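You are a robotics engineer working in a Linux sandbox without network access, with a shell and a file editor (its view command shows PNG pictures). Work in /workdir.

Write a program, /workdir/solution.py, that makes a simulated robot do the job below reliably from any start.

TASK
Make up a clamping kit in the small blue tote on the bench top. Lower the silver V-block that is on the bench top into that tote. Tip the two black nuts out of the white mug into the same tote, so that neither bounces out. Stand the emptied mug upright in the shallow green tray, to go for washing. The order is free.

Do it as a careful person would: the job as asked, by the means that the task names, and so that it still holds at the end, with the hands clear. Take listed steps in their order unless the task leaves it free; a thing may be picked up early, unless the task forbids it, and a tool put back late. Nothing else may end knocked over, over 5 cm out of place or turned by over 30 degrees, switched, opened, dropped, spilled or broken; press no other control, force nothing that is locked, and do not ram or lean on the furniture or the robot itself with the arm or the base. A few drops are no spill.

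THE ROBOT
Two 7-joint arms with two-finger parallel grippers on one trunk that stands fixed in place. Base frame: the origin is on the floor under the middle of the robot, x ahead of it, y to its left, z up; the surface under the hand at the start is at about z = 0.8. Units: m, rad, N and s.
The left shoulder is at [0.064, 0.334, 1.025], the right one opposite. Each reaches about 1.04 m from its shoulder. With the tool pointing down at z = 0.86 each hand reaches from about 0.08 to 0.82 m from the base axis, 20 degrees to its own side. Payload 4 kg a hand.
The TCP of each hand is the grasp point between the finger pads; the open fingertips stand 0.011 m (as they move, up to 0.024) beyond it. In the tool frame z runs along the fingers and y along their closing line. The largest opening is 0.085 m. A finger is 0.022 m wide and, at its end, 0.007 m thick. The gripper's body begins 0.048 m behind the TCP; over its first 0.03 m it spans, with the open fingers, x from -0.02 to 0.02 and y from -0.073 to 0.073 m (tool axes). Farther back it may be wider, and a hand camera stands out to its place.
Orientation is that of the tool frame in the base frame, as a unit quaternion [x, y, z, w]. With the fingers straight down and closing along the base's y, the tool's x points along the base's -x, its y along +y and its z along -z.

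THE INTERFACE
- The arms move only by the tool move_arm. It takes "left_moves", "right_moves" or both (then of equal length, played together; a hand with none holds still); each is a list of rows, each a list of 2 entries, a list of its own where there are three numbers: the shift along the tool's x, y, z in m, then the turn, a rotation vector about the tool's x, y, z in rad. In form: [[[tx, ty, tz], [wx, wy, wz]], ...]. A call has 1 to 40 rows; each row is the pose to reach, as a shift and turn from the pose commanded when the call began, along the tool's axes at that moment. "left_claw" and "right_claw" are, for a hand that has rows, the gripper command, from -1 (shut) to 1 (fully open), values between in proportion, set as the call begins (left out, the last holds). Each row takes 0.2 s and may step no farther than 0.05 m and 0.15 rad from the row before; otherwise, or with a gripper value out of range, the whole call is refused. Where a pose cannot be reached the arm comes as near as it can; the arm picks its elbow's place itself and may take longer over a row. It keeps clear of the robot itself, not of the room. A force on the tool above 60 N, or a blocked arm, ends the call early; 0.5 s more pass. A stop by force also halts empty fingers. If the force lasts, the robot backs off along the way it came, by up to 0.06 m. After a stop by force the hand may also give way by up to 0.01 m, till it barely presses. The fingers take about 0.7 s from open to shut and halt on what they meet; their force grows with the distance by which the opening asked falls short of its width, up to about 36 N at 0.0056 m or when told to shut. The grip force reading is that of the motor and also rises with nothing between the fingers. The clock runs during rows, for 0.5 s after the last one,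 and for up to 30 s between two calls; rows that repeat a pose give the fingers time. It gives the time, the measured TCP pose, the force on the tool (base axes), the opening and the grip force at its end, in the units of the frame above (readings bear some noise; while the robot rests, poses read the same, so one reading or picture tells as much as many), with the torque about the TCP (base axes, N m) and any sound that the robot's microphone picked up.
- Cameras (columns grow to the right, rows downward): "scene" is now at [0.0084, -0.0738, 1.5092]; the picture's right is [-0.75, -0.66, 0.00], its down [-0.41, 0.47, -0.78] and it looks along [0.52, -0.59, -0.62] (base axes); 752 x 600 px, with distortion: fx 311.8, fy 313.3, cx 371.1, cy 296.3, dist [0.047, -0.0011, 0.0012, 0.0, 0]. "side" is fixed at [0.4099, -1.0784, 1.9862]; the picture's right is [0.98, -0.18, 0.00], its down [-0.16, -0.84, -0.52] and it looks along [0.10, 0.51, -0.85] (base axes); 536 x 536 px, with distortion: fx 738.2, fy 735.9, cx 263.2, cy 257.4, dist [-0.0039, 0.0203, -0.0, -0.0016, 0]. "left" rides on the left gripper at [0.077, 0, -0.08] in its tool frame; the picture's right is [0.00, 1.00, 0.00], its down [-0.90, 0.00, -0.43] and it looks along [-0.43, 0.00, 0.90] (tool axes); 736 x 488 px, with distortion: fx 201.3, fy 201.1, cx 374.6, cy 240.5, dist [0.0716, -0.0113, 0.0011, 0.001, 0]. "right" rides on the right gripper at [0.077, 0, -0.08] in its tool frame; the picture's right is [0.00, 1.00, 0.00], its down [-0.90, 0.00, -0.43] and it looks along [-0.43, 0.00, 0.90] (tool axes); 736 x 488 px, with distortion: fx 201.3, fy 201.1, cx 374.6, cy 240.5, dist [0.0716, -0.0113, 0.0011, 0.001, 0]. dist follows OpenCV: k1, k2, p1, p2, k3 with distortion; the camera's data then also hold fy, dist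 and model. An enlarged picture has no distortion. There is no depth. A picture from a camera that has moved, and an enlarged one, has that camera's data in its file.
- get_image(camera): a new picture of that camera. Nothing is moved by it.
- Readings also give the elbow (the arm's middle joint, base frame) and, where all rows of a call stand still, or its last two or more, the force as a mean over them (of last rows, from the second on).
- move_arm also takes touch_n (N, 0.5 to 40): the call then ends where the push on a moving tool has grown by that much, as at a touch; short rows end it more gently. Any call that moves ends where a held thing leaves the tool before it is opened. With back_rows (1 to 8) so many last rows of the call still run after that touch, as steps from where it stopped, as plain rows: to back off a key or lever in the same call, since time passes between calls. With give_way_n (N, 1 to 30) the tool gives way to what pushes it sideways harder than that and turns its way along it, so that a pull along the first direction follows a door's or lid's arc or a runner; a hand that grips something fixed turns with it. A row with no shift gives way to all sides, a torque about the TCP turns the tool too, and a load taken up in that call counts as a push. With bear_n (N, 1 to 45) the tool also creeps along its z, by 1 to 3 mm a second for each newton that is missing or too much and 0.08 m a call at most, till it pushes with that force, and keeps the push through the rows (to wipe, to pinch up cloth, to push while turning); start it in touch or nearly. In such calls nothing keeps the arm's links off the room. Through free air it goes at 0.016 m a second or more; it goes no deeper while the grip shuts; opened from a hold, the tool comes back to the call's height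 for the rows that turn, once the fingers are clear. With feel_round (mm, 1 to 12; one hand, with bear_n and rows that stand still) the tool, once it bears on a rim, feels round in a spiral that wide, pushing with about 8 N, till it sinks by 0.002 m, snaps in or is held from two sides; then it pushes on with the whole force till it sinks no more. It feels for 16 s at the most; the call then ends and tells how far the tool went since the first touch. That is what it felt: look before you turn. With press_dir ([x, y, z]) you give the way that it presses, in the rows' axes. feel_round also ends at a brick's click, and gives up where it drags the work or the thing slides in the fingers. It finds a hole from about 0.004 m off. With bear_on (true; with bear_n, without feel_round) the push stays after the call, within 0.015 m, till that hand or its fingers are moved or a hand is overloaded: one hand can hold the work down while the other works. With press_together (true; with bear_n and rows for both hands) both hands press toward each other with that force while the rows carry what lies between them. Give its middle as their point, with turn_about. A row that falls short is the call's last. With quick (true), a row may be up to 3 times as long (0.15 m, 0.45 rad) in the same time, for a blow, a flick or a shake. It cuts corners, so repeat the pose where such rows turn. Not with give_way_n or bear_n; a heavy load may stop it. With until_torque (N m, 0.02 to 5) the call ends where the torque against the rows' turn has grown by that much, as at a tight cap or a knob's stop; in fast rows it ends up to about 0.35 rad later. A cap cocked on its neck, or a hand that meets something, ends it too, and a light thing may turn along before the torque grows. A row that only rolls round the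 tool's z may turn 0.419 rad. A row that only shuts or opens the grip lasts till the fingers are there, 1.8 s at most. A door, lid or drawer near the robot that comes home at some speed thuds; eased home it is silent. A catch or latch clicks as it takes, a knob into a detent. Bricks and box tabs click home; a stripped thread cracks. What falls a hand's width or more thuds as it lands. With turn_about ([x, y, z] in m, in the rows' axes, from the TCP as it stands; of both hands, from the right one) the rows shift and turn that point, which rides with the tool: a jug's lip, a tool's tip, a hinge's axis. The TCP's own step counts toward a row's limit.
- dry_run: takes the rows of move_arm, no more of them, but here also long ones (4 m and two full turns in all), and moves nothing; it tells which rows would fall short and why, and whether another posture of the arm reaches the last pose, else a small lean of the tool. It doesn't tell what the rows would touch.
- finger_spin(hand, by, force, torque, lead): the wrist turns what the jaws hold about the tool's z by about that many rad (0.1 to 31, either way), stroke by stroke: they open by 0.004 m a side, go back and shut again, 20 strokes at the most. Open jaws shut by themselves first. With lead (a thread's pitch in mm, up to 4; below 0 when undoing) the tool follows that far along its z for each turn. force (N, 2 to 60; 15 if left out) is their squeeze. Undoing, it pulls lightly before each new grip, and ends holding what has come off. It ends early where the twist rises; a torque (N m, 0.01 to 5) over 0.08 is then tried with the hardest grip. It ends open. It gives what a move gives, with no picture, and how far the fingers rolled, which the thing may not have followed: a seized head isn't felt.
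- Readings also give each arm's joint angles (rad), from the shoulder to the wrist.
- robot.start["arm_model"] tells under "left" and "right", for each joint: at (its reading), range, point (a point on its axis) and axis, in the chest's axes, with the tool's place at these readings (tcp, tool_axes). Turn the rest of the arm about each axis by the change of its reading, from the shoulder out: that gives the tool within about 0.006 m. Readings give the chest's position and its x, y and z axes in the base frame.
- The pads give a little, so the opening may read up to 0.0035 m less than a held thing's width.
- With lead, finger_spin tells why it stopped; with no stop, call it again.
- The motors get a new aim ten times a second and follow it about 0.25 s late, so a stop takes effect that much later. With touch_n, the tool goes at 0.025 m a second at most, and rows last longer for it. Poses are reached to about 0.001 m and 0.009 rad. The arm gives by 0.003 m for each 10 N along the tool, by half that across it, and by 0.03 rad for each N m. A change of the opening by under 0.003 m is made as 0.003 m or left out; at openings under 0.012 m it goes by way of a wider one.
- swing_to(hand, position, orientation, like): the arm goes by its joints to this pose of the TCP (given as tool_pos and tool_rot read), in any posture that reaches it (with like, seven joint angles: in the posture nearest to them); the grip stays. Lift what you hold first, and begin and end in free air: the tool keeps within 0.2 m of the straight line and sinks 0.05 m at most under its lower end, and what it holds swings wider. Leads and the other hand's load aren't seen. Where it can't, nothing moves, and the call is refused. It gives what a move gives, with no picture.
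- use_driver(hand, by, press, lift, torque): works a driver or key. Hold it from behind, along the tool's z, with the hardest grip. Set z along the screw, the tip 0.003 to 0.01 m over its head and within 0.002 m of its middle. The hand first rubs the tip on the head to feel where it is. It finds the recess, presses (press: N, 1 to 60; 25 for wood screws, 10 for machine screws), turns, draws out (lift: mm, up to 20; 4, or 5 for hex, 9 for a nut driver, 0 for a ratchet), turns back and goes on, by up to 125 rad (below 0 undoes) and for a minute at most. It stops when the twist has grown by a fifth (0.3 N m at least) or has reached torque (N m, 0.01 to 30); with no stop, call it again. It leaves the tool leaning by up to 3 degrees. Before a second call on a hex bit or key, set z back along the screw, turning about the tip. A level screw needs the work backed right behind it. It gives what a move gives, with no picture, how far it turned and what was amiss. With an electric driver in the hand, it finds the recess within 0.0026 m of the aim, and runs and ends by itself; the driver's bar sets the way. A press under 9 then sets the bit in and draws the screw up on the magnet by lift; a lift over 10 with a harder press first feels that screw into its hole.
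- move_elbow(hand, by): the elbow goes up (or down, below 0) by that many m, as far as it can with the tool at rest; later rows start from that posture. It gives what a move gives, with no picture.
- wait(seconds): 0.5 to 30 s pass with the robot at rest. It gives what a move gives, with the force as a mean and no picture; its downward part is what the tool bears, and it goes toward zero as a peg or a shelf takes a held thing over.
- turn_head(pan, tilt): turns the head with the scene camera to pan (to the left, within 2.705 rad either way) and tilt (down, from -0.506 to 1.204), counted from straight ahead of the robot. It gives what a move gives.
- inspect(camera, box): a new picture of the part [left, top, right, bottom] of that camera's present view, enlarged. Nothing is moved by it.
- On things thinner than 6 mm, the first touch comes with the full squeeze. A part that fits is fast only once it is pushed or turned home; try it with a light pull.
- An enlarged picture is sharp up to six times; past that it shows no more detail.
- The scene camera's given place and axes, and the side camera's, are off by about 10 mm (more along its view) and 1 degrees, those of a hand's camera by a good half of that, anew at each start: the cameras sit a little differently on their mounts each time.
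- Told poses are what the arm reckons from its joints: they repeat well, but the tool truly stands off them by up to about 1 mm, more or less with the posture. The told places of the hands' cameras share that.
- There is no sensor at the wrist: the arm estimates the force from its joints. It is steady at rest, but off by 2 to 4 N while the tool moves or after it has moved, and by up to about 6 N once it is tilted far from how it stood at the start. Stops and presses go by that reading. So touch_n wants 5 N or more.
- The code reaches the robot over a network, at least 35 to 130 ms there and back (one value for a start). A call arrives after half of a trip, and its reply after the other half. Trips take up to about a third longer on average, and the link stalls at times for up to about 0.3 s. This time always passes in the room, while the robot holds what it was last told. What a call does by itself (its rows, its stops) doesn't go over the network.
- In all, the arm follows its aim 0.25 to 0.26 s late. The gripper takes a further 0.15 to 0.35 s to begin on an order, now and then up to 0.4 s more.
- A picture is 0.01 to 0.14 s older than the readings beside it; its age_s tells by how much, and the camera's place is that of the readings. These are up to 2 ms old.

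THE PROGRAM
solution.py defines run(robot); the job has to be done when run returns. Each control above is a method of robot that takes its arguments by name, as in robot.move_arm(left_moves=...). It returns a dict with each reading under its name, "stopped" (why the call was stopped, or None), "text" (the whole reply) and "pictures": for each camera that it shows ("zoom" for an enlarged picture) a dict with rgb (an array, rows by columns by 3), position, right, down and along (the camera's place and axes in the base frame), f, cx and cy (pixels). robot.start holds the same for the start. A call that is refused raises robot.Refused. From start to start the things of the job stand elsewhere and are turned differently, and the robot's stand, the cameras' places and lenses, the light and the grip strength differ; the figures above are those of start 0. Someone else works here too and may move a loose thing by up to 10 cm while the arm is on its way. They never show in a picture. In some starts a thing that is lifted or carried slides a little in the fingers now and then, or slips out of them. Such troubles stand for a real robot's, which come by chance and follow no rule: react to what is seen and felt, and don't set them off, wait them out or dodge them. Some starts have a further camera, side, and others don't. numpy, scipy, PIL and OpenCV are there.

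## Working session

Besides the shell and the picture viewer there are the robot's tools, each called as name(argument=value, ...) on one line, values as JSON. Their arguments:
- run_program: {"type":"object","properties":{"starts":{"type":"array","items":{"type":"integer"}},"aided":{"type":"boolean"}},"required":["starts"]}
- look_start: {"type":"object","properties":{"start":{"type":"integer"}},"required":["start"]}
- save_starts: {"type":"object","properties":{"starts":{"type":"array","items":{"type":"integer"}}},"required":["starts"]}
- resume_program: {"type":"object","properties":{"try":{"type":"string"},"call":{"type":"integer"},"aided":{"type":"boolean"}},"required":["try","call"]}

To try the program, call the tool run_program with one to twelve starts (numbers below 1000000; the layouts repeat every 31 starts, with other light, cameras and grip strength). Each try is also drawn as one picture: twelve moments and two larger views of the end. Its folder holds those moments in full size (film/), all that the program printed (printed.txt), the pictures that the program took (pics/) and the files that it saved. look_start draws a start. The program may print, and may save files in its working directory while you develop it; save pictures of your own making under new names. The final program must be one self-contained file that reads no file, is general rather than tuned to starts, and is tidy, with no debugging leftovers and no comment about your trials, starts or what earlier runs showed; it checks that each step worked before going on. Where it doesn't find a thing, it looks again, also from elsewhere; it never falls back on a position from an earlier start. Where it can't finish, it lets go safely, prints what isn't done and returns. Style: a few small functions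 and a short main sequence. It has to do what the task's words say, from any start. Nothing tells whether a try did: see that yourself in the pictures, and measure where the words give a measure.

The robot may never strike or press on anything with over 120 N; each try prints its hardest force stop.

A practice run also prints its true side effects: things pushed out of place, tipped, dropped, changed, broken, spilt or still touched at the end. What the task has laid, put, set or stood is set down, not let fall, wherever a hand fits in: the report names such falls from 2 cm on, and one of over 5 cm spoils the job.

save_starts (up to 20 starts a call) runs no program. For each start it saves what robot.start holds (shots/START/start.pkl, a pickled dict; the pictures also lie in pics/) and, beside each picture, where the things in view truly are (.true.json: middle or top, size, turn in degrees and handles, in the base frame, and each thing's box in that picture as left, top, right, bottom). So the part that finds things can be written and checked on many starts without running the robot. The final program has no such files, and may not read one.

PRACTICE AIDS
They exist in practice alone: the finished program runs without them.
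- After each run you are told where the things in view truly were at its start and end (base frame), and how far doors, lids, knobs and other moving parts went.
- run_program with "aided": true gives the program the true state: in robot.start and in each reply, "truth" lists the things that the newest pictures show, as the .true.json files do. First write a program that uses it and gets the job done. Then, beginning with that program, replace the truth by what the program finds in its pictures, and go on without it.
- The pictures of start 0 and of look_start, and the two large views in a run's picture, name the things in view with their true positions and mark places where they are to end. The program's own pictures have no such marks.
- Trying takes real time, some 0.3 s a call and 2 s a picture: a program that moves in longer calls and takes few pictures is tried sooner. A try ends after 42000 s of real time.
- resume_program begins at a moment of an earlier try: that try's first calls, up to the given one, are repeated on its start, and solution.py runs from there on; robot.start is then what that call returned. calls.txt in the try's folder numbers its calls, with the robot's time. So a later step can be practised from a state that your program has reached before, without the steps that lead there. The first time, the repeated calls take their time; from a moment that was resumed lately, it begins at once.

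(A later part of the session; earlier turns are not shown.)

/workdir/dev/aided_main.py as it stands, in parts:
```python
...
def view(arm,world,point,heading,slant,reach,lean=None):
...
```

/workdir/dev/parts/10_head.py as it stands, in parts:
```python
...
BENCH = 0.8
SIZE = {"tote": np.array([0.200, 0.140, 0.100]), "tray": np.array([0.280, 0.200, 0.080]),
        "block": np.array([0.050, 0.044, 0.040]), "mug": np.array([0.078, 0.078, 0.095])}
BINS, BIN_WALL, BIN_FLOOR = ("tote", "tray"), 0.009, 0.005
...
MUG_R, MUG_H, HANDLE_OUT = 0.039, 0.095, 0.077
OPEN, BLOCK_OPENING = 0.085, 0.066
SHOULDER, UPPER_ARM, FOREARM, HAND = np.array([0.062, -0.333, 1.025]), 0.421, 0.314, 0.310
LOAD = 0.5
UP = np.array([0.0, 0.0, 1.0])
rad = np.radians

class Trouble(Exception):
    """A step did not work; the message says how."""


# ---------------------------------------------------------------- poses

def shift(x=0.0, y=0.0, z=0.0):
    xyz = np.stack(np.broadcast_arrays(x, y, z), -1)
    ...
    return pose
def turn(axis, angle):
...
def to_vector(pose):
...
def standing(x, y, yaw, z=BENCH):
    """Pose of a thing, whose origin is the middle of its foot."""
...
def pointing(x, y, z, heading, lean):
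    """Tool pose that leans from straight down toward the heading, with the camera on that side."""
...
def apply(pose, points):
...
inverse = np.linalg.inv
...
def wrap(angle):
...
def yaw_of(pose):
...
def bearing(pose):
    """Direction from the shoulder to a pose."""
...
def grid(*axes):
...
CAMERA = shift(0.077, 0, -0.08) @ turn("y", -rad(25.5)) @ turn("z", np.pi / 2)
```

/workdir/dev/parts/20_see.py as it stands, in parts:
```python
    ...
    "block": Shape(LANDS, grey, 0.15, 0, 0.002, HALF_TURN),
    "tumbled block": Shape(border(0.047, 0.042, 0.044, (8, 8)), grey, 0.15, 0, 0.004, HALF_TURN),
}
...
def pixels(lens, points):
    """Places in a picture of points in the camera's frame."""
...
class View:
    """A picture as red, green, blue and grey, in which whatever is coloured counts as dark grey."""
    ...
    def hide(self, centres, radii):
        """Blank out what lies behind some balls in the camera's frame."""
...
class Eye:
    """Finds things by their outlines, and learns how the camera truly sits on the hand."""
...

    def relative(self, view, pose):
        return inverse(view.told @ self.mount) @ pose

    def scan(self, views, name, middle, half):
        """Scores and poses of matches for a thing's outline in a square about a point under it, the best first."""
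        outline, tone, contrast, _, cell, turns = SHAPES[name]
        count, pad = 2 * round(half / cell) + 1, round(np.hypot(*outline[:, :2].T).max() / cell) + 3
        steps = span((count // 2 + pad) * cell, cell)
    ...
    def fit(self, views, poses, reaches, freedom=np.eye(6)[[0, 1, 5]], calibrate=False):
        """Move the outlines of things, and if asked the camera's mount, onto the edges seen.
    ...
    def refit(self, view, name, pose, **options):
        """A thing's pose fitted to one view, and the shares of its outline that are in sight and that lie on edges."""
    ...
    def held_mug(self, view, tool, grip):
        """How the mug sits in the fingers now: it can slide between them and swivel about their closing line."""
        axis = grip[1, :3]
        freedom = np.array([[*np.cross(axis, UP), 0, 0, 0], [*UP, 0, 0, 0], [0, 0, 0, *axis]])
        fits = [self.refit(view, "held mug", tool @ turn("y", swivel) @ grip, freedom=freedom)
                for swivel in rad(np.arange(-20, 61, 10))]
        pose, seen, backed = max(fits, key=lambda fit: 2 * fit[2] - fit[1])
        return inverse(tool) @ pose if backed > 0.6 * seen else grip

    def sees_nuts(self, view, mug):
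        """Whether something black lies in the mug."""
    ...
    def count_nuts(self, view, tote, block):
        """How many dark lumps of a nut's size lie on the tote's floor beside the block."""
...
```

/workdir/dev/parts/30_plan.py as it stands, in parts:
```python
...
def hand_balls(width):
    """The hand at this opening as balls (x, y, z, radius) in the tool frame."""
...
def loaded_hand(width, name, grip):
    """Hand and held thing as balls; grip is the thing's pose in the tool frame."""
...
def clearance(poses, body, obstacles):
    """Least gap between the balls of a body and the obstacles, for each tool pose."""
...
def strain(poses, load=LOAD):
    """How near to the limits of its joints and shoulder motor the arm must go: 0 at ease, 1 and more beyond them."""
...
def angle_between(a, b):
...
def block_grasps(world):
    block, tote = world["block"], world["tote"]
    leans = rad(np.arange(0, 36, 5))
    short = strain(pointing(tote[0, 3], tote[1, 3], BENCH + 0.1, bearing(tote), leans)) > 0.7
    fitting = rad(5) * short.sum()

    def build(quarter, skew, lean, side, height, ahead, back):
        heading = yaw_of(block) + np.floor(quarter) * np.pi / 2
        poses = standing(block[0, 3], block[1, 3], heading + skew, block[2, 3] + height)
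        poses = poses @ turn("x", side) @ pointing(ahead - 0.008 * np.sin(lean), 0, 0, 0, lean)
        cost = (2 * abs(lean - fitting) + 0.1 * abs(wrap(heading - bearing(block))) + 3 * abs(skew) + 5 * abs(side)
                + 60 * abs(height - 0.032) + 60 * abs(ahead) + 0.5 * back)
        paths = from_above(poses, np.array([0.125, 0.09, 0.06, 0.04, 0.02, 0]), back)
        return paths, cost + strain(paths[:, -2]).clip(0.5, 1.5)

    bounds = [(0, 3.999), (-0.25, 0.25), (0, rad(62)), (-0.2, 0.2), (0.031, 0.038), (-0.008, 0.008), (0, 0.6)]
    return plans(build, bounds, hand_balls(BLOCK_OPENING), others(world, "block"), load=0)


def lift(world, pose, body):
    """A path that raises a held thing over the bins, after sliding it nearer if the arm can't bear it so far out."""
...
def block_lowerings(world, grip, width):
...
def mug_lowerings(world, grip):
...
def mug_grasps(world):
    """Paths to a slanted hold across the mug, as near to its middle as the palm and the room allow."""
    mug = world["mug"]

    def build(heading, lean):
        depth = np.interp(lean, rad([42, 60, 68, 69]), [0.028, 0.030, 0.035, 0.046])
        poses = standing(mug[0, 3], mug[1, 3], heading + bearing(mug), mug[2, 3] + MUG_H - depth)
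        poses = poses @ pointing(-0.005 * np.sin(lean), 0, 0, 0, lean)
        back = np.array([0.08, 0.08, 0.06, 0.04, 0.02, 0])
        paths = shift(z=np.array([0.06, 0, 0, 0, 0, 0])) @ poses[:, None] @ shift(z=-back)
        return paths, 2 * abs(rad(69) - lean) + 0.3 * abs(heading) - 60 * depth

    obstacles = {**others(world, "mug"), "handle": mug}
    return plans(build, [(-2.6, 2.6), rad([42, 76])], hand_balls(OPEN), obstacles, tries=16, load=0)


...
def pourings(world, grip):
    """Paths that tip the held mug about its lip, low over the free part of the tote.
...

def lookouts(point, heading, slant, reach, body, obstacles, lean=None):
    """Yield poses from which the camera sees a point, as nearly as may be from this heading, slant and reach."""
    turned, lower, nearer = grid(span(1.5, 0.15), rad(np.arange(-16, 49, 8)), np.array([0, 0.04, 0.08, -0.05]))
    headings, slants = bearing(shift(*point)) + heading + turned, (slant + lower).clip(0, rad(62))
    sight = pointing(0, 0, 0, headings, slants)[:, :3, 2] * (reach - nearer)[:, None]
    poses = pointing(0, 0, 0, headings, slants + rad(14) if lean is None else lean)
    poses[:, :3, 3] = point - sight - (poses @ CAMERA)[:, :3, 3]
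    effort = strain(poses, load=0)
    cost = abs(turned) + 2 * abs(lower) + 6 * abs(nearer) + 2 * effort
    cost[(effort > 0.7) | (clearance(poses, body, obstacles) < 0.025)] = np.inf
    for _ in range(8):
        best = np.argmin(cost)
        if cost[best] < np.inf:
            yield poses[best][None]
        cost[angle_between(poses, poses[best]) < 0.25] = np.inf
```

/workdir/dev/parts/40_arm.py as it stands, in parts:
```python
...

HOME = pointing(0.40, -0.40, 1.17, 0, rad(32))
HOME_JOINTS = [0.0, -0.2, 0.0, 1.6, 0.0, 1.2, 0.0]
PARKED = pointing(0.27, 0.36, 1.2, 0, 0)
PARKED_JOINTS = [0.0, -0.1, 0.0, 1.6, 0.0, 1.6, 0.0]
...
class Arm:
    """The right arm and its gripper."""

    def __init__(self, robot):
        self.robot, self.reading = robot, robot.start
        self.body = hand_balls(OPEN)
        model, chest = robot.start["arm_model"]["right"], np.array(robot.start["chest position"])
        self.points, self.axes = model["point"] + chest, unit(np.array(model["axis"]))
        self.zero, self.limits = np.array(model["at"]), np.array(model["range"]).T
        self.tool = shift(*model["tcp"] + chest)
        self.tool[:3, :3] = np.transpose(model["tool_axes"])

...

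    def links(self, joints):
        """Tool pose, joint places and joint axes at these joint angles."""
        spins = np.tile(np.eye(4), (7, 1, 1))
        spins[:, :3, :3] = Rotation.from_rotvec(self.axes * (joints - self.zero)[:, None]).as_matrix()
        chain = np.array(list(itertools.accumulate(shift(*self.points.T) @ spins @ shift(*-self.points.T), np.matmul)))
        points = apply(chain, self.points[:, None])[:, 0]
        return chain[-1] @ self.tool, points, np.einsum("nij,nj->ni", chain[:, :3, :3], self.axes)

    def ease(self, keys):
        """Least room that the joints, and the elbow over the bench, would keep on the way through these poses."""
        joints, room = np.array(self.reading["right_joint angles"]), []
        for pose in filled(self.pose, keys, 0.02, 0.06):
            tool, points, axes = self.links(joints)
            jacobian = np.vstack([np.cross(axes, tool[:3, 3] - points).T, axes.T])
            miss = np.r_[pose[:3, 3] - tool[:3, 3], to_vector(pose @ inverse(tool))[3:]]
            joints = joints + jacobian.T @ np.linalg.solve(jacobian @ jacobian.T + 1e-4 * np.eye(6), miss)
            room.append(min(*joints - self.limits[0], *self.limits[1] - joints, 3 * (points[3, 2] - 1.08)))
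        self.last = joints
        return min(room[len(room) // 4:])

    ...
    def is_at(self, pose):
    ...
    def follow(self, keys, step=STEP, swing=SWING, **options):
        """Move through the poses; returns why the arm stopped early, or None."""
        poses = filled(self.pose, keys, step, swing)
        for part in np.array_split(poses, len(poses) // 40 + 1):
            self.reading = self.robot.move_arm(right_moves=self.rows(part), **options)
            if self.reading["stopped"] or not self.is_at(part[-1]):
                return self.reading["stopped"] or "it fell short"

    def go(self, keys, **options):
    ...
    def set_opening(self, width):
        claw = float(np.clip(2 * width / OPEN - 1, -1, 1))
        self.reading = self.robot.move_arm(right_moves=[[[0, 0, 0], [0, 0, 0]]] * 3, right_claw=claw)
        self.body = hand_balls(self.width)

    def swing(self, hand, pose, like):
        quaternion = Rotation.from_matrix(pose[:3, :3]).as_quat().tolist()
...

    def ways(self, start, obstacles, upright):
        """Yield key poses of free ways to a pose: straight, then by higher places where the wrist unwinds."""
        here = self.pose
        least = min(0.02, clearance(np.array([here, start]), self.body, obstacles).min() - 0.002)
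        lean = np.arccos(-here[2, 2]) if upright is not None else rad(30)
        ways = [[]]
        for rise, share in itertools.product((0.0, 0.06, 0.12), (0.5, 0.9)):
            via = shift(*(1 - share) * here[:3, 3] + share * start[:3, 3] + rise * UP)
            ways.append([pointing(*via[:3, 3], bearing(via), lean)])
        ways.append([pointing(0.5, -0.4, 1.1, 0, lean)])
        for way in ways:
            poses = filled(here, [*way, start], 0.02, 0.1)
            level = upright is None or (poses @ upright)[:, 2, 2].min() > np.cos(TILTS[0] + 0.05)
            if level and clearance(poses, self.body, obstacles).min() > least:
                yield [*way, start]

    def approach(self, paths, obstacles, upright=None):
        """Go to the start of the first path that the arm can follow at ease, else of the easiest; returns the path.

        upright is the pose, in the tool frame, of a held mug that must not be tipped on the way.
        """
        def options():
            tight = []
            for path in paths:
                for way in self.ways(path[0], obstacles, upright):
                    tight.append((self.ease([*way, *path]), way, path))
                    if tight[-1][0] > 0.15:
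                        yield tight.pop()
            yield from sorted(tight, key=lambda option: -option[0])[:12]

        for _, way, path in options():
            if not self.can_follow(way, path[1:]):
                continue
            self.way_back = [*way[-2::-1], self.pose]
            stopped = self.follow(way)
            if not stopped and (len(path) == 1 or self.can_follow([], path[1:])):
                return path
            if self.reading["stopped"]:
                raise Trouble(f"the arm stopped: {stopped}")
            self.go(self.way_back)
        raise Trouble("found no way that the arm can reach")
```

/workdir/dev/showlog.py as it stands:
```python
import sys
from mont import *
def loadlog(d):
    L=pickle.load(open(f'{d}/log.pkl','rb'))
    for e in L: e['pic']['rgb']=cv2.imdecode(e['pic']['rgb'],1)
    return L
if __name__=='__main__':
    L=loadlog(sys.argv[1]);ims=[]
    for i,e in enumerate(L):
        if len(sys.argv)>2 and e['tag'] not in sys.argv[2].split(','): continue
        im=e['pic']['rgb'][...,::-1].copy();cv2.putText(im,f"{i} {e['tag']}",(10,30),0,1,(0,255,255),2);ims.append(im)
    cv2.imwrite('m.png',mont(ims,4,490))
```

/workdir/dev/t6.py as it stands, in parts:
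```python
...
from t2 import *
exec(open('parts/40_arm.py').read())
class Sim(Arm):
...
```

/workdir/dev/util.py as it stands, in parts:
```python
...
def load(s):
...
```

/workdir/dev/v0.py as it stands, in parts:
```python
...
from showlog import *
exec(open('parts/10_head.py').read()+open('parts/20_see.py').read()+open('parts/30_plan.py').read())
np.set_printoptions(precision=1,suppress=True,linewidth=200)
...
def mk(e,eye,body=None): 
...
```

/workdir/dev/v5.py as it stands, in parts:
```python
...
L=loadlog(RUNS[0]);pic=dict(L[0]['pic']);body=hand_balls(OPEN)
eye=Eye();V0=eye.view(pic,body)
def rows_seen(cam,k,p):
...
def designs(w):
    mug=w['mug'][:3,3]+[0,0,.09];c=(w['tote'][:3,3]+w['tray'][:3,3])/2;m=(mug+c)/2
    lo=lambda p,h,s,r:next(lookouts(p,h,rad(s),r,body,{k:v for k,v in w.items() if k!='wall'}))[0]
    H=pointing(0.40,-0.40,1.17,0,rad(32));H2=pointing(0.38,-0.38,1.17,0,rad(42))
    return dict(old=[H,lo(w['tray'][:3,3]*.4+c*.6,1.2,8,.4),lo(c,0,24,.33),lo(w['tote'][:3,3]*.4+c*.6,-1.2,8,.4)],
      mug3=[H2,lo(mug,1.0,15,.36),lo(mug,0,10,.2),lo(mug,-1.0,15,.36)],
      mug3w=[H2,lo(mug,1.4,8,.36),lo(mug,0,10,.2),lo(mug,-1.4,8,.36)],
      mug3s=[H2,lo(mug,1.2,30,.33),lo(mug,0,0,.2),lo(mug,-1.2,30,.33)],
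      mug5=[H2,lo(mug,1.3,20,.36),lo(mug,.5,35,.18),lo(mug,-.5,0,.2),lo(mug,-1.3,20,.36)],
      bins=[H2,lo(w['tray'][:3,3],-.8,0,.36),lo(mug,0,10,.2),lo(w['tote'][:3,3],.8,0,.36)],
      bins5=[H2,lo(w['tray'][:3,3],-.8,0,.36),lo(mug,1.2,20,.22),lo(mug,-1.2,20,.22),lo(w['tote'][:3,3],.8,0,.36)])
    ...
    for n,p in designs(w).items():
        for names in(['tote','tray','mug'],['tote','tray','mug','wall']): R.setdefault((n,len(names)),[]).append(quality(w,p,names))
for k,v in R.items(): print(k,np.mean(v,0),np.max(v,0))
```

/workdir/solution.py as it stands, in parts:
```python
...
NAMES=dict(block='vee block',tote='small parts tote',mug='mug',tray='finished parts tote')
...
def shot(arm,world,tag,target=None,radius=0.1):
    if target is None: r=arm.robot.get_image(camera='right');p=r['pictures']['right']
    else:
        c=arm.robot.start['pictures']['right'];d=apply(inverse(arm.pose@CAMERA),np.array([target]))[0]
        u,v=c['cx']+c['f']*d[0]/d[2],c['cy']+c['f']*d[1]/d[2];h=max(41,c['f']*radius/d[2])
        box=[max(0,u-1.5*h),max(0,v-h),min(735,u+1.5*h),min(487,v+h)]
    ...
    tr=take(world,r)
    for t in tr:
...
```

View /workdir/dev/m.png

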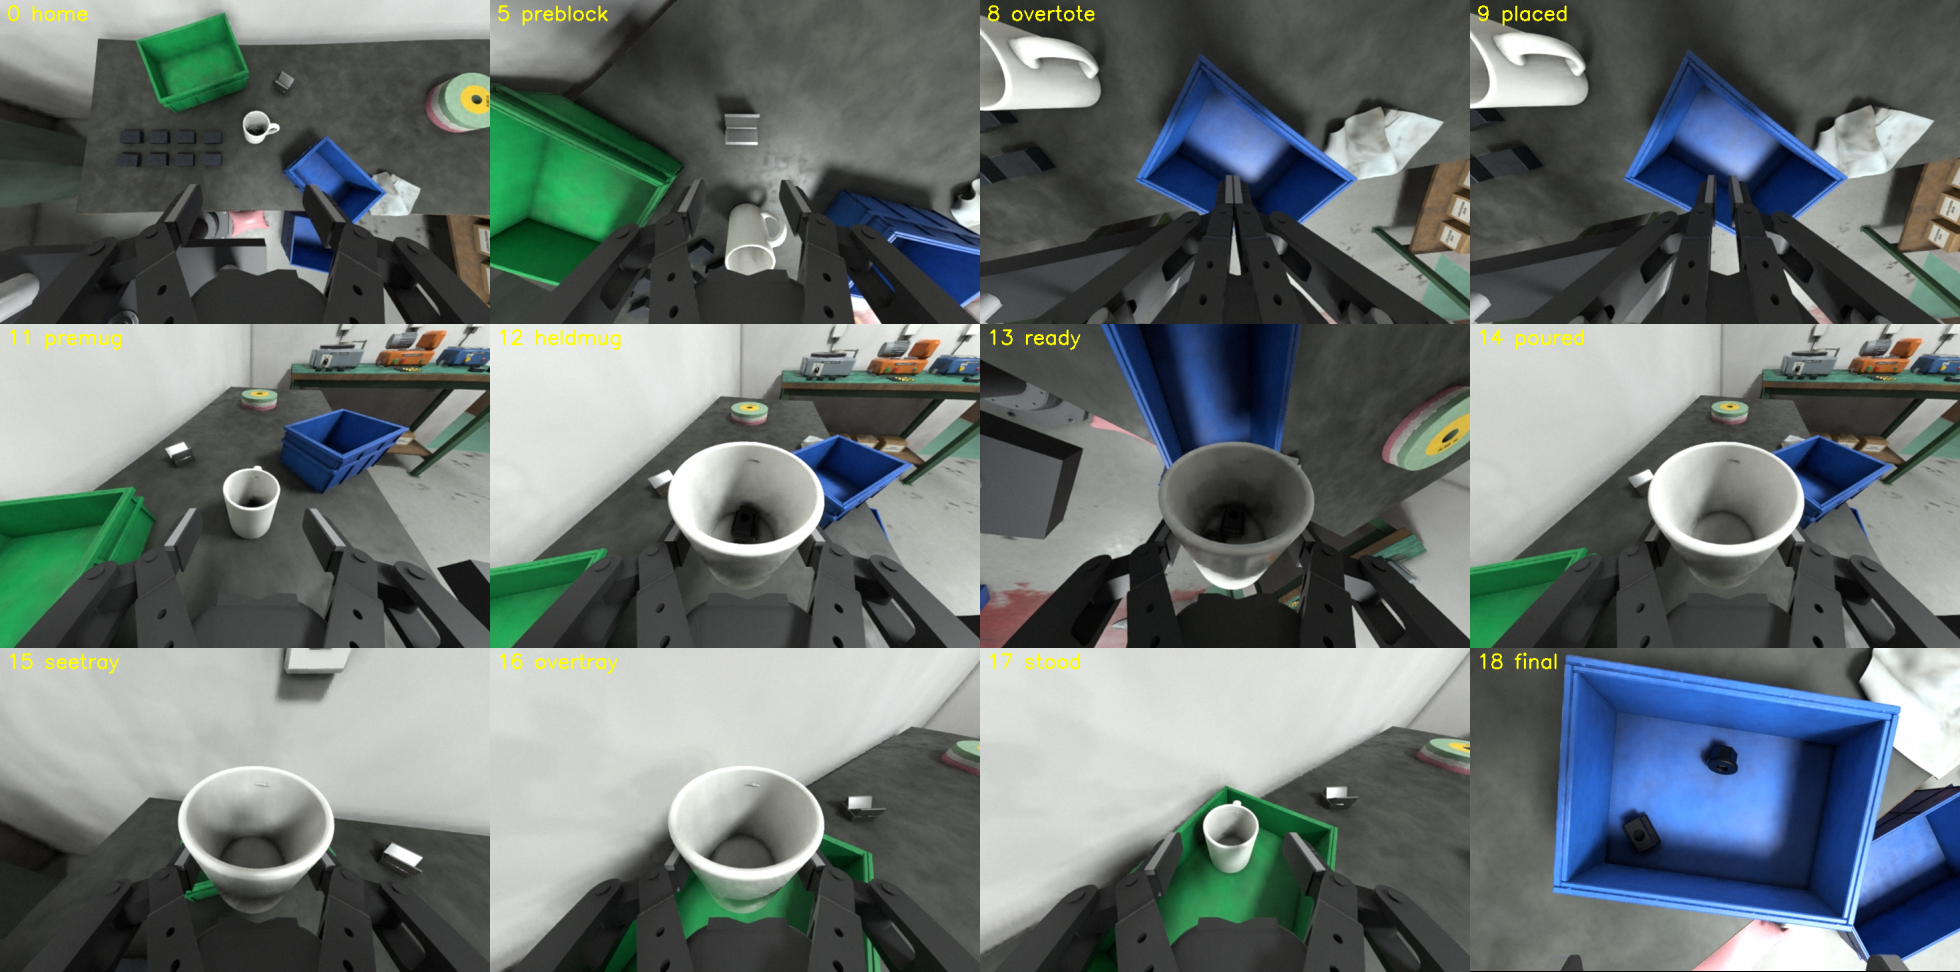

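```bash
cd /workdir/dev; python - <<'E'
s=open('v5.py').read()
s=s.replace("V0=eye.view(pic,body)","V0=mk(L[0],eye)")
a=s.index("    return dict(old=");b=s.index("R={}")
s=s[:a]+'''    O=[H2,pointing(0.45,-0.12,1.17,-0.6,rad(32)),pointing(0.40,-0.62,1.17,0.7,rad(32))]
    O2=[pointing(0.42,-0.08,1.15,-0.7,rad(35)),H2,pointing(0.45,-0.68,1.15,0.8,rad(32))]
    M=[lo(mug,1.2,20,.22),lo(mug,-1.2,20,.22)];B=[lo(w['tray'][:3,3],-.8,0,.36),lo(w['tote'][:3,3],.8,0,.36)]
    return dict(bins5=[H2]+B+M,o3=O,o3m=O+M,o23m=O2+M,o3mb=O+M+B,o3b=O+B)
'''+s[b:]
s=s.replace("(['tote','tray','mug'],['tote','tray','mug','wall'])","(['tote','tray','mug'],)")
s=s.replace("np.mean(v,0),np.max(v,0))","np.mean(v,0).round(2).tolist(),np.max(v,0))")
open('v5.py','w').write(s)
E
time python v5.py; python - <<'E'
from v0 import *
for p in [pointing(0.38,-0.38,1.17,0,rad(42)),pointing(0.45,-0.12,1.17,-0.6,rad(32)),pointing(0.40,-0.62,1.17,0.7,rad(32)),pointing(0.42,-0.08,1.15,-0.7,rad(35)),pointing(0.45,-0.68,1.15,0.8,rad(32))]: print(strain(p[None],0), (p[:3,3]-HAND*p[:3,2]).round(2).tolist())
E
```

```text
('bins5', 3) [0.93, 0.49, 0.47, 0.47, 1.0, 1.05] [1.087 0.564 0.515 0.517 1.385 1.247]
('o3', 3) [3.18, 3.38, 1.91, 3.45, 4.05, 3.1] [5.57  5.333 3.33  5.306 5.188 7.402]
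('o3m', 3) [0.91, 0.52, 0.51, 0.51, 1.77, 1.75] [1.035 0.587 0.573 0.574 3.351 2.553]
('o23m', 3) [0.93, 0.54, 0.51, 0.52, 1.57, 1.66] [1.093 0.61  0.59  0.618 2.811 2.848]
('o3mb', 3) [0.86, 0.49, 0.46, 0.47, 0.91, 0.96] [0.956 0.545 0.515 0.53  1.165 1.103]
('o3b', 3) [1.92, 1.35, 1.09, 1.35, 1.64, 1.57] [2.607 1.918 1.467 1.924 2.07  1.848]
[0.] [0.17, -0.38, 1.4]
[0.] [0.31, -0.03, 1.43]
[0.] [0.27, -0.73, 1.43]
[0.] [0.28, 0.03, 1.4]
[0.2] [0.34, -0.8, 1.41]
real	0m5.292s
user	0m9.748s
sys	0m0.108s
```

```bash
cd /workdir/dev; python - <<'E'
import re
s=open('parts/10_head.py').read()
s=s.replace('''class Trouble(Exception):
    """A step did not work; the message says how."""
''','''class Trouble(Exception):
    """A step did not work; the message says how."""


class Slip(Trouble):
    """The held thing is no longer in the fingers."""
''')
s=s.replace('''OPEN, BLOCK_OPENING = 0.085, 0.066
''','''OPEN, OPENING = 0.085, {"block": 0.066, "mug": 0.085}
HELD_WIDTH = {"block": (0.025, 0.056), "mug": (0.070, 0.082)}
''')
s=s.replace("step\n\nCAMERA","step\n\n\nCAMERA")
open('parts/10_head.py','w').write(s)

s=open('parts/20_see.py').read()
s=s.replace('''    def relative(self, view, pose):
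        return inverse(view.told @ self.mount) @ pose
''','''    def relative(self, view, pose):
        return inverse(view.told @ self.mount) @ pose

    def hide_hand(self, view, body):
        view.hide(apply(inverse(CAMERA @ self.mount), body[:, :3]), body[:, 3] + 0.002)
        return view
''')
s=s.replace('''        fits = [self.refit(view, "held mug", tool @ turn("y", swivel) @ grip, freedom=freedom)
                for swivel in rad(np.arange(-20, 61, 10))]''','''        fits = [self.refit(view, "held mug", tool @ turn("y", swivel) @ grip @ shift(z=-slide), freedom=freedom)
                for swivel, slide in zip(*grid(rad(np.arange(-20, 61, 10)), [0, 0.014, 0.028]))]''')
open('parts/20_see.py','w').write(s)

s=open('parts/30_plan.py').read()
s=s.replace("hand_balls(BLOCK_OPENING)",'hand_balls(OPENING["block"])')
s=s.replace("rad([42, 76])","rad([42, 70])")
s=s.replace('''def lookouts(point, heading, slant, reach, body, obstacles, lean=None):
    """Yield poses from which the camera sees a point, as nearly as may be from this heading, slant and reach."""''','''def lookouts(point, heading, slant, reach, lead, body, obstacles):
    """Yield poses from which the camera sees a point, as nearly as may be from this heading, slant and reach.

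    The tool leans by lead more than the line of sight.
    """''')
s=s.replace("slants + rad(14) if lean is None else lean)","slants + lead)")
open('parts/30_plan.py','w').write(s)

s=open('parts/40_arm.py').read()
s=s.replace("HOME = pointing(0.40, -0.40, 1.17, 0, rad(32))","HOME = pointing(0.39, -0.38, 1.17, 0, rad(40))")
s=s.replace('''    """The right arm and its gripper."""''','''    """The right arm, its gripper and what that holds; grip is the held thing's pose in the tool frame."""''')
s=s.replace('''        self.body = hand_balls(OPEN)
        model''','''        self.hold(None, None)
        model''')
s=s.replace('''    def links(self, joints):''','''    def hold(self, name, grip):
        self.held, self.grip = name, grip
        self.body = loaded_hand(self.width, name, grip) if name else hand_balls(self.width)

    def links(self, joints):''')
s=s.replace("        self.last = joints\n","")
s=s.replace('''            if self.reading["stopped"] or not self.is_at(part[-1]):
                return self.reading["stopped"] or "it fell short"
''','''            stopped = self.reading["stopped"] or ""
            if self.held and ("left the tool" in stopped or self.width < HELD_WIDTH[self.held][0]):
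                raise Slip(f"the {self.held} slipped out of the fingers")
            if stopped or not self.is_at(part[-1]):
                return stopped or "it fell short"
''')
s=s.replace('''        self.body = hand_balls(self.width)

    def swing''','''        self.hold(None, None)

    def swing''')
s=s.replace("def ways(self, start, obstacles, upright):","def ways(self, start, obstacles):")
s=s.replace('''        """Yield key poses of free ways to a pose: straight, then by higher places where the wrist unwinds."""
        here = self.pose''','''        """Yield key poses of free ways that spill nothing: straight, then by higher places where the wrist unwinds."""
        here, has_mug = self.pose, self.held == "mug"''')
s=s.replace("if upright is not None else rad(30)","if has_mug else rad(30)")
s=s.replace("level = upright is None or (poses @ upright)[:, 2, 2].min()","level = not has_mug or (poses @ self.grip)[:, 2, 2].min()")
s=s.replace('''    def approach(self, paths, obstacles, upright=None):
        """Go to the start of the first path that the arm can follow at ease, else of the easiest; returns the path.

        upright is the pose, in the tool frame, of a held mug that must not be tipped on the way.
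        """''','''    def approach(self, paths, obstacles):
        """Go to the start of the first path that the arm can follow at ease, else of the easiest; returns the path."""''')
s=s.replace("self.ways(path[0], obstacles, upright)","self.ways(path[0], obstacles)")
open('parts/40_arm.py','w').write(s)
E
cat > parts/50_job.py <<'E'


# ---------------------------------------------------------------- keeping track of things

OVERVIEWS = [HOME, pointing(0.42, -0.65, 1.16, 0.75, rad(32)), pointing(0.43, -0.10, 1.16, -0.65, rad(34))]
WORK_AREA = np.array([0.7, -0.35, BENCH]), 0.56
NEAR = 0.12


class Scene:
    """Where the things are, as the hand's camera has last seen them."""

    def __init__(self, robot, arm):
        self.robot, self.arm, self.eye = robot, arm, Eye()
        self.world, self.nuts_in_mug = {}, True

    def picture(self):
        return View(self.robot.get_image(camera="right")["pictures"]["right"])

    def close_up(self, name, radius):
        """A view of what lies within a radius of a thing, enlarged if that is only a part of the picture."""
        lens = self.robot.start["pictures"]["right"]
        size = np.array(lens["rgb"].shape[1::-1])
        top = apply(inverse(self.arm.pose @ CAMERA) @ self.world[name], SIZE[name][2:] * UP[None])[0]
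        half = size / size[1] * lens["f"] * radius / max(top[2], 0.01)
        if half[1] > 0.4 * size[1]:
            return self.eye.hide_hand(self.picture(), self.arm.body)
        middle = pixels(lens, top).clip(half, size - 1 - half)
        reply = self.robot.inspect(camera="right", box=np.r_[middle - half, middle + half].astype(int).tolist())
        return self.eye.hide_hand(View(reply["pictures"]["zoom"]), self.arm.body)

    def go_over(self, name, heading, slant=0.0):
        """Bring the camera over a thing; with a load in the hand it looks past that at a slant."""
        top, reach = self.world[name][:3, 3] + SIZE[name][2] * UP, 0.28 if name in BINS else 0.23
        slant, lead = rad([35, -10]) if self.arm.held else (slant, rad(14))
        spots = lookouts(top, heading, slant, reach, lead, self.arm.body, self.world)
        self.arm.approach([*spots, HOME[None]], self.world)

    def overviews(self):
        for pose in OVERVIEWS:
            self.arm.approach([pose[None]], self.world)
            yield self.eye.hide_hand(self.picture(), self.arm.body)

    def views_over(self, *spots):
        for spot in spots:
            self.go_over(*spot)
            yield self.eye.hide_hand(self.picture(), self.arm.body)

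    def survey(self):
        """Find all things and the wall behind the bench, and learn from them how the camera sits."""
        views = list(self.overviews())
        things = {name: self.eye.scan(views, name, *WORK_AREA)[0][1] for name in ("tote", "tray", "mug")}
        walls = [wall for _, wall in self.eye.scan(views, "wall", *WORK_AREA)
                 if all((inverse(wall) @ thing)[0, 3] < -0.05 for thing in things.values())]
        self.world = {**things, **dict(zip(["wall"], walls))}
        views += self.views_over(("tray", -0.8), ("mug", 1.2, rad(20)), ("mug", -1.2, rad(20)), ("tote", 0.8))
        things = {name: self.eye.scan(views[3:], name, pose[:3, 3], 0.03)[0][1] for name, pose in things.items()}
        self.world.update(self.eye.fit(views, things, (0.025, 0.015, 0.008, 0.005, 0.003), calibrate=True))
        views = [self.eye.hide_hand(view, self.arm.body) for view in views]
        self.world["mug"] = self.eye.scan(views, "handle", self.world["mug"][:3, 3], 0)[0][1]
        self.world["block"] = self.eye.scan(views, "block", *WORK_AREA)[0][1]

    def is_in(self, pose, name):
        return (abs((inverse(self.world[name]) @ pose)[:2, 3]) < SIZE[name][:2] / 2 - BIN_WALL).all()

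    def seated(self, name, pose):
        """Pose of a thing that stands upright at this place, on the bench or on the floor of a bin."""
        raised = name not in BINS and any(self.is_in(pose, other) for other in BINS)
        return standing(pose[0, 3], pose[1, 3], yaw_of(pose), BENCH + BIN_FLOOR * raised)

    def sight(self, name):
        """Look for a thing near its last known place: "found" (and noted), "hidden" or "missing"."""
        was, view = self.world[name], self.close_up(name, NEAR + 0.7 * SIZE[name][0])
        for shape, needed in [(name, 0.72), ("tumbled block", 0.78)][:1 + (name == "block")]:
            match = self.seated(name, self.eye.scan([view], shape, was[:3, 3], NEAR)[0][1])
            stayed, moved = (self.eye.refit(view, shape, pose) for pose in (was, match))
            pose, seen, backed = moved if moved[2] > stayed[2] + 0.08 else stayed
            if backed > needed * max(seen, 0.5):
                self.world[name] = self.study_mug(view, pose) if name == "mug" else pose
                return "found"
        return "hidden" if stayed[1] < 0.6 else "missing"

    def study_mug(self, view, pose):
        """Note whether the mug holds nuts; returns its pose, turned to the handle if that shows."""
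        self.nuts_in_mug |= self.eye.sees_nuts(view, pose)
        score, turned = self.eye.scan([view], "handle", pose[:3, 3], 0)[0]
        return turned if score > 0.7 else self.seated("mug", pose @ turn("z", yaw_of(self.world["mug"]) - yaw_of(pose)))

    def guesses(self, name):
        """Yield places to look at and headings to look from: the last known place, then matches all over the bench."""
        yield from itertools.product([self.world[name]], (0, 1.3, -1.3))
        views = [*self.overviews(), *self.views_over(("tray", 0), ("tote", 0))]
        for some in [views] + [[view] for view in views]:
            yield self.eye.scan(some, name, *WORK_AREA)[0][1], 0

    def locate(self, name):
        last = self.world[name]
        for self.world[name], heading in self.guesses(name):
            self.go_over(name, heading)
            if self.sight(name) == "found":
                return
        self.world[name] = last
        raise Trouble(f"the {name} is nowhere to be seen")

    def lies_in(self, name, target):
        """Find a thing afresh and tell whether it is in a bin."""
        self.locate(name)
        if self.is_in(self.world[name], target) and self.sight(target) != "found":
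            self.locate(target)
        return self.is_in(self.world[name], target)

    def check_held_mug(self):
        """See how the mug sits in the fingers; tells whether nuts show in it."""
        view = self.picture()
        self.arm.hold("mug", self.eye.held_mug(view, self.arm.pose, self.arm.grip))
        return self.eye.sees_nuts(view, self.arm.pose @ self.arm.grip)

    def shows_both_nuts(self):
        for heading in (0, 1.3, -1.3):
            self.go_over("tote", heading)
            self.sight("tote")
            if self.eye.count_nuts(self.close_up("tote", 0.13), self.world["tote"], self.world["block"]) >= 2:
                return True
        return False


# ---------------------------------------------------------------- handling

class Worker:
    """Picks up, pours and sets down; the trail holds the poses by which the hand came into a tight place."""

    def __init__(self, robot):
        self.arm = Arm(robot)
        self.scene = Scene(robot, self.arm)
        self.trail, self.blocked, self.target, self.origin, self.pours = [], [], None, None, 0

    def travel(self, paths, target, looks, slack, touch_n):
        """Feel along a path planned for a target, and see at some of its poses that the target is still in place.

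        Tells whether it ended at a touch; one within slack of the path's end counts as arrival.
        """
        world, self.target = self.scene.world, target
        paths = (path for path in paths if all(angle_between(path[-1], end) > 0.25 for end in self.blocked))
        path, planned, drift = self.arm.approach(paths, world), world[target], np.zeros(3)
        for index, pose in enumerate(path):
            stopped = index and self.arm.follow([shift(*drift) @ pose], step=0.01, swing=0.03, touch_n=touch_n)
            if stopped and np.linalg.norm((self.arm.pose - path[-1])[:3, 3] - drift) < slack:
                return True
            self.trail.append(self.arm.pose) if not stopped else None
            if stopped or index in looks and self.scene.sight(target) == "missing":
                self.blocked.append(path[-1])
                raise Trouble(f"on the way to the {target}: {stopped or 'it is not where it was'}")
            drift = (world[target] - planned)[:3, 3]
            if np.linalg.norm(drift) > 0.012:
                raise Trouble(f"the {target} has been moved")
        return False

    def withdraw(self, offset=np.eye(4)):
        """Go back along the trail, and on upward till the hand is over all things."""
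        way, self.trail = [pose @ offset for pose in self.trail[::-1]], []
        end = (way or [self.arm.pose])[-1]
        self.arm.go([*way, shift(z=max(0, BENCH + 0.15 - end[2, 3])) @ end], step=0.02)

    def pick(self, name):
        arm, world = self.arm, self.scene.world
        grasps, looks = (block_grasps, (0, 2, 3)) if name == "block" else (mug_grasps, (0, 1, 3))
        arm.set_opening(OPENING[name])
        self.travel(grasps(world), name, looks, slack=0.006, touch_n=12)
        arm.set_opening(0)
        if not HELD_WIDTH[name][0] < arm.width < HELD_WIDTH[name][1]:
            arm.set_opening(OPENING[name])
            raise Trouble(f"the fingers missed the {name}")
        self.trail, self.blocked, self.target, self.origin = [], [], None, world.pop(name)
        arm.hold(name, inverse(arm.pose) @ self.origin)
        arm.go(lift(world, arm.pose, arm.body), step=0.02)

    def release(self):
        arm, name = self.arm, self.arm.held
        self.scene.world[name] = self.scene.seated(name, arm.pose @ arm.grip)
        arm.set_opening(arm.width + 0.012 if name == "block" and arm.width > 0.02 else OPENING[name])
        self.withdraw(shift(z=-0.008))

    def set_down(self, target):
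        arm, world = self.arm, self.scene.world
        if arm.held == "mug":
            self.scene.check_held_mug()
        paths = mug_lowerings(world, arm.grip) if arm.held == "mug" else block_lowerings(world, arm.grip, arm.width)
        paths = (np.array([*path, shift(z=-0.015) @ path[-1]]) for path in paths)
        if not self.travel(paths, target, looks=(0, 2), slack=0.032, touch_n=7):
            raise Trouble(f"the {arm.held} met no floor in the {target}")
        self.release()

    def pour(self):
        self.scene.check_held_mug()
        self.travel(pourings(self.scene.world, self.arm.grip), "tote", looks=(0, 1), slack=0, touch_n=12)
        self.pours += 1
        self.trail[:0] = self.arm.way_back[::-1]
        self.withdraw()
        self.scene.nuts_in_mug = self.scene.check_held_mug()

    def recover(self, trouble):
        """Get the hand clear after a step that did not work; with a load in it, find the bin for that again."""
        if isinstance(trouble, Slip):
            self.release()
        else:
            self.withdraw()
        if self.arm.held and self.target:
            self.scene.locate(self.target)

    def put_back(self):
        """Set the held thing down where it was taken."""
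        path = shift(z=np.array([0.125, -0.015])) @ self.origin @ inverse(self.arm.grip)
        self.arm.approach([path], self.scene.world)
        self.trail = [path[0]]
        self.arm.follow(path[1:], step=0.01, touch_n=7)
        self.release()


# ---------------------------------------------------------------- the job
# Each step does what is next for its goal and tells whether that goal is seen to be met.

def find_things(worker):
    worker.arm.swing("left", PARKED, PARKED_JOINTS)
    worker.arm.swing("right", HOME, HOME_JOINTS)
    worker.scene.survey()
    return True


def stow_block(worker):
    if worker.arm.held:
        worker.set_down("tote")
    elif worker.scene.lies_in("block", "tote"):
        return True
    else:
        worker.pick("block")


def empty_and_stand_mug(worker):
    def is_full():
        return worker.scene.nuts_in_mug and worker.pours < 3

    if worker.arm.held:
        worker.pour() if is_full() else worker.set_down("tray")
    elif worker.scene.lies_in("mug", "tray") and not is_full():
        return True
    else:
        worker.pick("mug")


def check_kit(worker):
    worker.both_nuts = worker.scene.shows_both_nuts()
    return True


def let_go(worker):
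    if worker.arm.held:
        worker.put_back()
    return True


def rest(worker):
    worker.arm.approach([HOME[None]], worker.scene.world)
    return True


def persist(worker, step, rounds):
    """Repeat a step, recovering from what goes wrong, till its goal is met; tells whether it is."""
    trouble = None
    for _ in range(rounds):
        try:
            if trouble:
                worker.recover(trouble)
            trouble = None
            if step(worker):
                return True
        except (Trouble, worker.arm.robot.Refused) as error:
            print(f"{step.__name__}: {error}")
            trouble = error
    return False


def run(robot):
    worker = Worker(robot)
    if not persist(worker, find_things, 3):
        print("Not done: anything; the things on the bench were not found.")
        return
    for step, goal in ((stow_block, "the V-block in the tote"), (empty_and_stand_mug, "the emptied mug in the tray")):
        if not persist(worker, step, 16):
            print(f"Not done: {goal}.")
            persist(worker, let_go, 3)
    if not (persist(worker, check_kit, 2) and worker.both_nuts):
        print("Not done, as far as can be seen: both nuts in the tote.")
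    persist(worker, rest, 2)
E
cat > dev_tail.py <<'E'


import pickle, time, traceback
LOG=[];OUT=[];T={};NAMES=dict(block='vee block',tote='small parts tote',mug='mug',tray='finished parts tote');TAG=['start']
def say(*a): OUT.append(' '.join(str(x) for x in a))
def _pack(p):
    q=dict(p);q['rgb']=cv2.imencode('.png',p['rgb'])[1];return q
def _take(r):
    tr=r.get('truth') or []
    if isinstance(tr,dict): tr=tr['things']
    for k,n in NAMES.items():
        for t in tr:
            if t['name']==n and 'tilt' in t:
                c=np.array(t['centre']);a=rad(t['yaw'])
                if k=='mug': c=c-0.019*np.array([np.cos(a),np.sin(a),0])
                if c[2]<0.87 or k in BINS:
                    p=standing(c[0],c[1],a)
                    if k in T and np.abs(p-T[k])[:2,3].max()>0.003: say('   ~~',k,'moved by',((p-T[k])[:2,3]*1e3).round(),'tilt',t['tilt'])
                    T[k]=p
                else: T.pop(k,None)
    return tr
def _err(k,a):
    if k not in T: return f'{k}({a[0,3]:.3f},{a[1,3]:.3f},{np.degrees(yaw_of(a)):.0f})'
    d=(a-T[k])[:2,3]*1e3;n=1 if k=='mug' else 2
    return f'{k}[{d[0]:.1f},{d[1]:.1f},{np.degrees(wrap(n*(yaw_of(a)-yaw_of(T[k])))/n):.1f}]'
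class Spy:
    def __init__(s,r): s.r=r;s.start=r.start;s.Refused=r.Refused;s.last=r.start
    def __getattr__(s,n):
        def f(**k):
            r=getattr(s.r,n)(**k)
            if n!='dry_run': s.last=r
            if n in('get_image','inspect'):
                tr=_take(r);LOG.append(dict(tag=TAG[0],pic=_pack(r['pictures']['right' if n=='get_image' else 'zoom']),pose=W[0].arm.pose,truth=tr,width=W[0].arm.width,held=W[0].arm.held,grip=W[0].arm.grip,world=dict(W[0].scene.world),mount=W[0].scene.eye.mount))
            if n=='move_arm':
                h=[l for l in r['text'].split('\n') if l.startswith('heard')]
                if r['stopped'] or h: say('    .',str(r['stopped'])[15:75],h,'w',r['right_width'],'F',r['right_ft_force'],'z %.3f'%r['right_tool_pos'][2])
            return r
        return f
W=[];FITS=[]
def _wrap(cls,name,after=None,tag=False):
    old=getattr(cls,name)
    def f(self,*a,**k):
        if tag: TAG[0]=name+' '+' '.join(x for x in a if isinstance(x,str))
        if tag==2: say('>',TAG[0],'t %.0f cpu %.0f'%(self.arm.reading['clock'],time.process_time()))
        out=old(self,*a,**k)
        if after: after(self,out,*a,**k)
        return out
    setattr(cls,name,f)
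def _deg(p): return 'az%.0f lean%.0f roll%.0f'%(np.degrees(wrap(np.arctan2(p[1,2],p[0,2])-bearing(p))),np.degrees(np.arccos(-p[2,2])),np.degrees(np.arcsin(p[2,1])))
_wrap(Eye,'refit',lambda s,o,v,n,p,**k:n!='held mug' and FITS.append('%.2f/%.2f'%(o[2],o[1])))
def _sight(s,o,n): say('  #%d'%(len(LOG)-1),o,_err(n,s.world[n]),*FITS,'nuts'*s.nuts_in_mug*(n=='mug'));FITS.clear()
_wrap(Scene,'sight',_sight,1)
_wrap(Scene,'survey',lambda s,o:say('  survey',*[_err(k,p) for k,p in s.world.items()],'mount',(to_vector(s.eye.mount)*1e3).round(1)),2)
def _held(s,o):
    p=s.arm.pose@s.arm.grip;t=[t for t in LOG[-1]['truth'] if t['name']=='mug']
    say('  #%d held tilt %.0f'%(len(LOG)-1,np.degrees(np.arccos(p[2,2].clip(-1,1)))),'depth %.0f'%(1e3*(MUG_H-inverse(s.arm.grip)[2,3])),'nuts' if o else 'empty',*([t[0]['tilt'],((apply(p,np.array([[.019,0,.0475]]))[0]-t[0]['centre'])*1e3).round()] if t else []))
_wrap(Scene,'check_held_mug',_held,1)
_wrap(Eye,'count_nuts',lambda s,o,*a:say('  #%d count'%(len(LOG)-1),o))
_wrap(Scene,'locate',None,2)
for _n in('pick','set_down','pour','recover','put_back'): _wrap(Worker,_n,None,2)
_wrap(Worker,'travel',lambda s,o,*a,**k:say('  end',_deg(s.arm.pose),'touch'*o,'foot %.4f'%(s.arm.pose@s.arm.grip)[2,3] if s.arm.held else '','gap %.0f'%(1e3*clearance(np.array([*s.trail,s.arm.pose]),s.arm.body,{k:v for k,v in s.scene.world.items() if s.arm.held or k!=s.target}).min())))
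_wrap(Arm,'set_opening',lambda s,o,w:w==0 and say('  width',s.width,'force',s.reading['right_finger_force']))
_wrap(Worker,'__init__',lambda s,o,r:W.append(s))
_print=print
def print(*a): say('!!',*a);_print(*a)
_run=run
def run(robot):
    spy=Spy(robot);_take(robot.start)
    try: _run(spy)
    except Exception: print(traceback.format_exc())
    finally:
        say('END t',spy.last['clock'],'cpu %.0f'%time.process_time(),'pics',len(LOG))
        pickle.dump(LOG,open('log.pkl','wb'));open('out.txt','w').write('\n'.join(OUT)+'\n')
E
cat > build.sh <<'E'
cd /workdir/dev; cat parts/10_head.py parts/20_see.py parts/30_plan.py parts/40_arm.py parts/50_job.py > final.py
if [ "$1" = final ]; then cp final.py ../solution.py; else cat final.py dev_tail.py > ../solution.py; fi
python -c "import runpy;runpy.run_path('../solution.py')" && wc -l ../solution.py
E
sh build.sh; df -h /workdir | tail -1; python - <<'E'
import json,glob
for f in glob.glob('/workdir/shots/0/pics/*side*.true.json'):
    for t in json.load(open(f))['things']:
        if 'die' not in t['name']: print(t)
E
```

```text
1086 ../solution.py
/dev/vda        252G  2.3G   79G   3% /
{'name': 'vee block', 'centre': [0.623, -0.506, 0.82], 'size': [0.05, 0.044, 0.04], 'yaw': 45.0, 'tilt': 0, 'foot_top_z': [0.8, 0.84], 'box': [302, 293, 339, 336]}
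{'name': 'small parts tote', 'centre': [0.424, -0.622, 0.85], 'size': [0.2, 0.14, 0.1], 'yaw': 54.0, 'tilt': 0, 'foot_top_z': [0.8, 0.9], 'box': [141, 307, 287, 471]}
{'name': 'mug', 'centre': [0.51, -0.394, 0.847], 'size': [0.116, 0.078, 0.095], 'yaw': -90.0, 'tilt': 0, 'foot_top_z': [0.8, 0.895], 'handles': [[0.51, -0.448, 0.855]], 'box': [220, 223, 266, 292]}
{'name': 'flange nut', 'centre': [0.51, -0.36, 0.815], 'size': [0.027, 0.027, 0.016], 'yaw': -90.0, 'tilt': 0, 'foot_top_z': [0.807, 0.823], 'box': [235, 251, 250, 259]}
{'name': 'finished parts tote', 'top': [0.799, -0.34, 0.805], 'size': [0.264, 0.184], 'yaw': 177.0}
```

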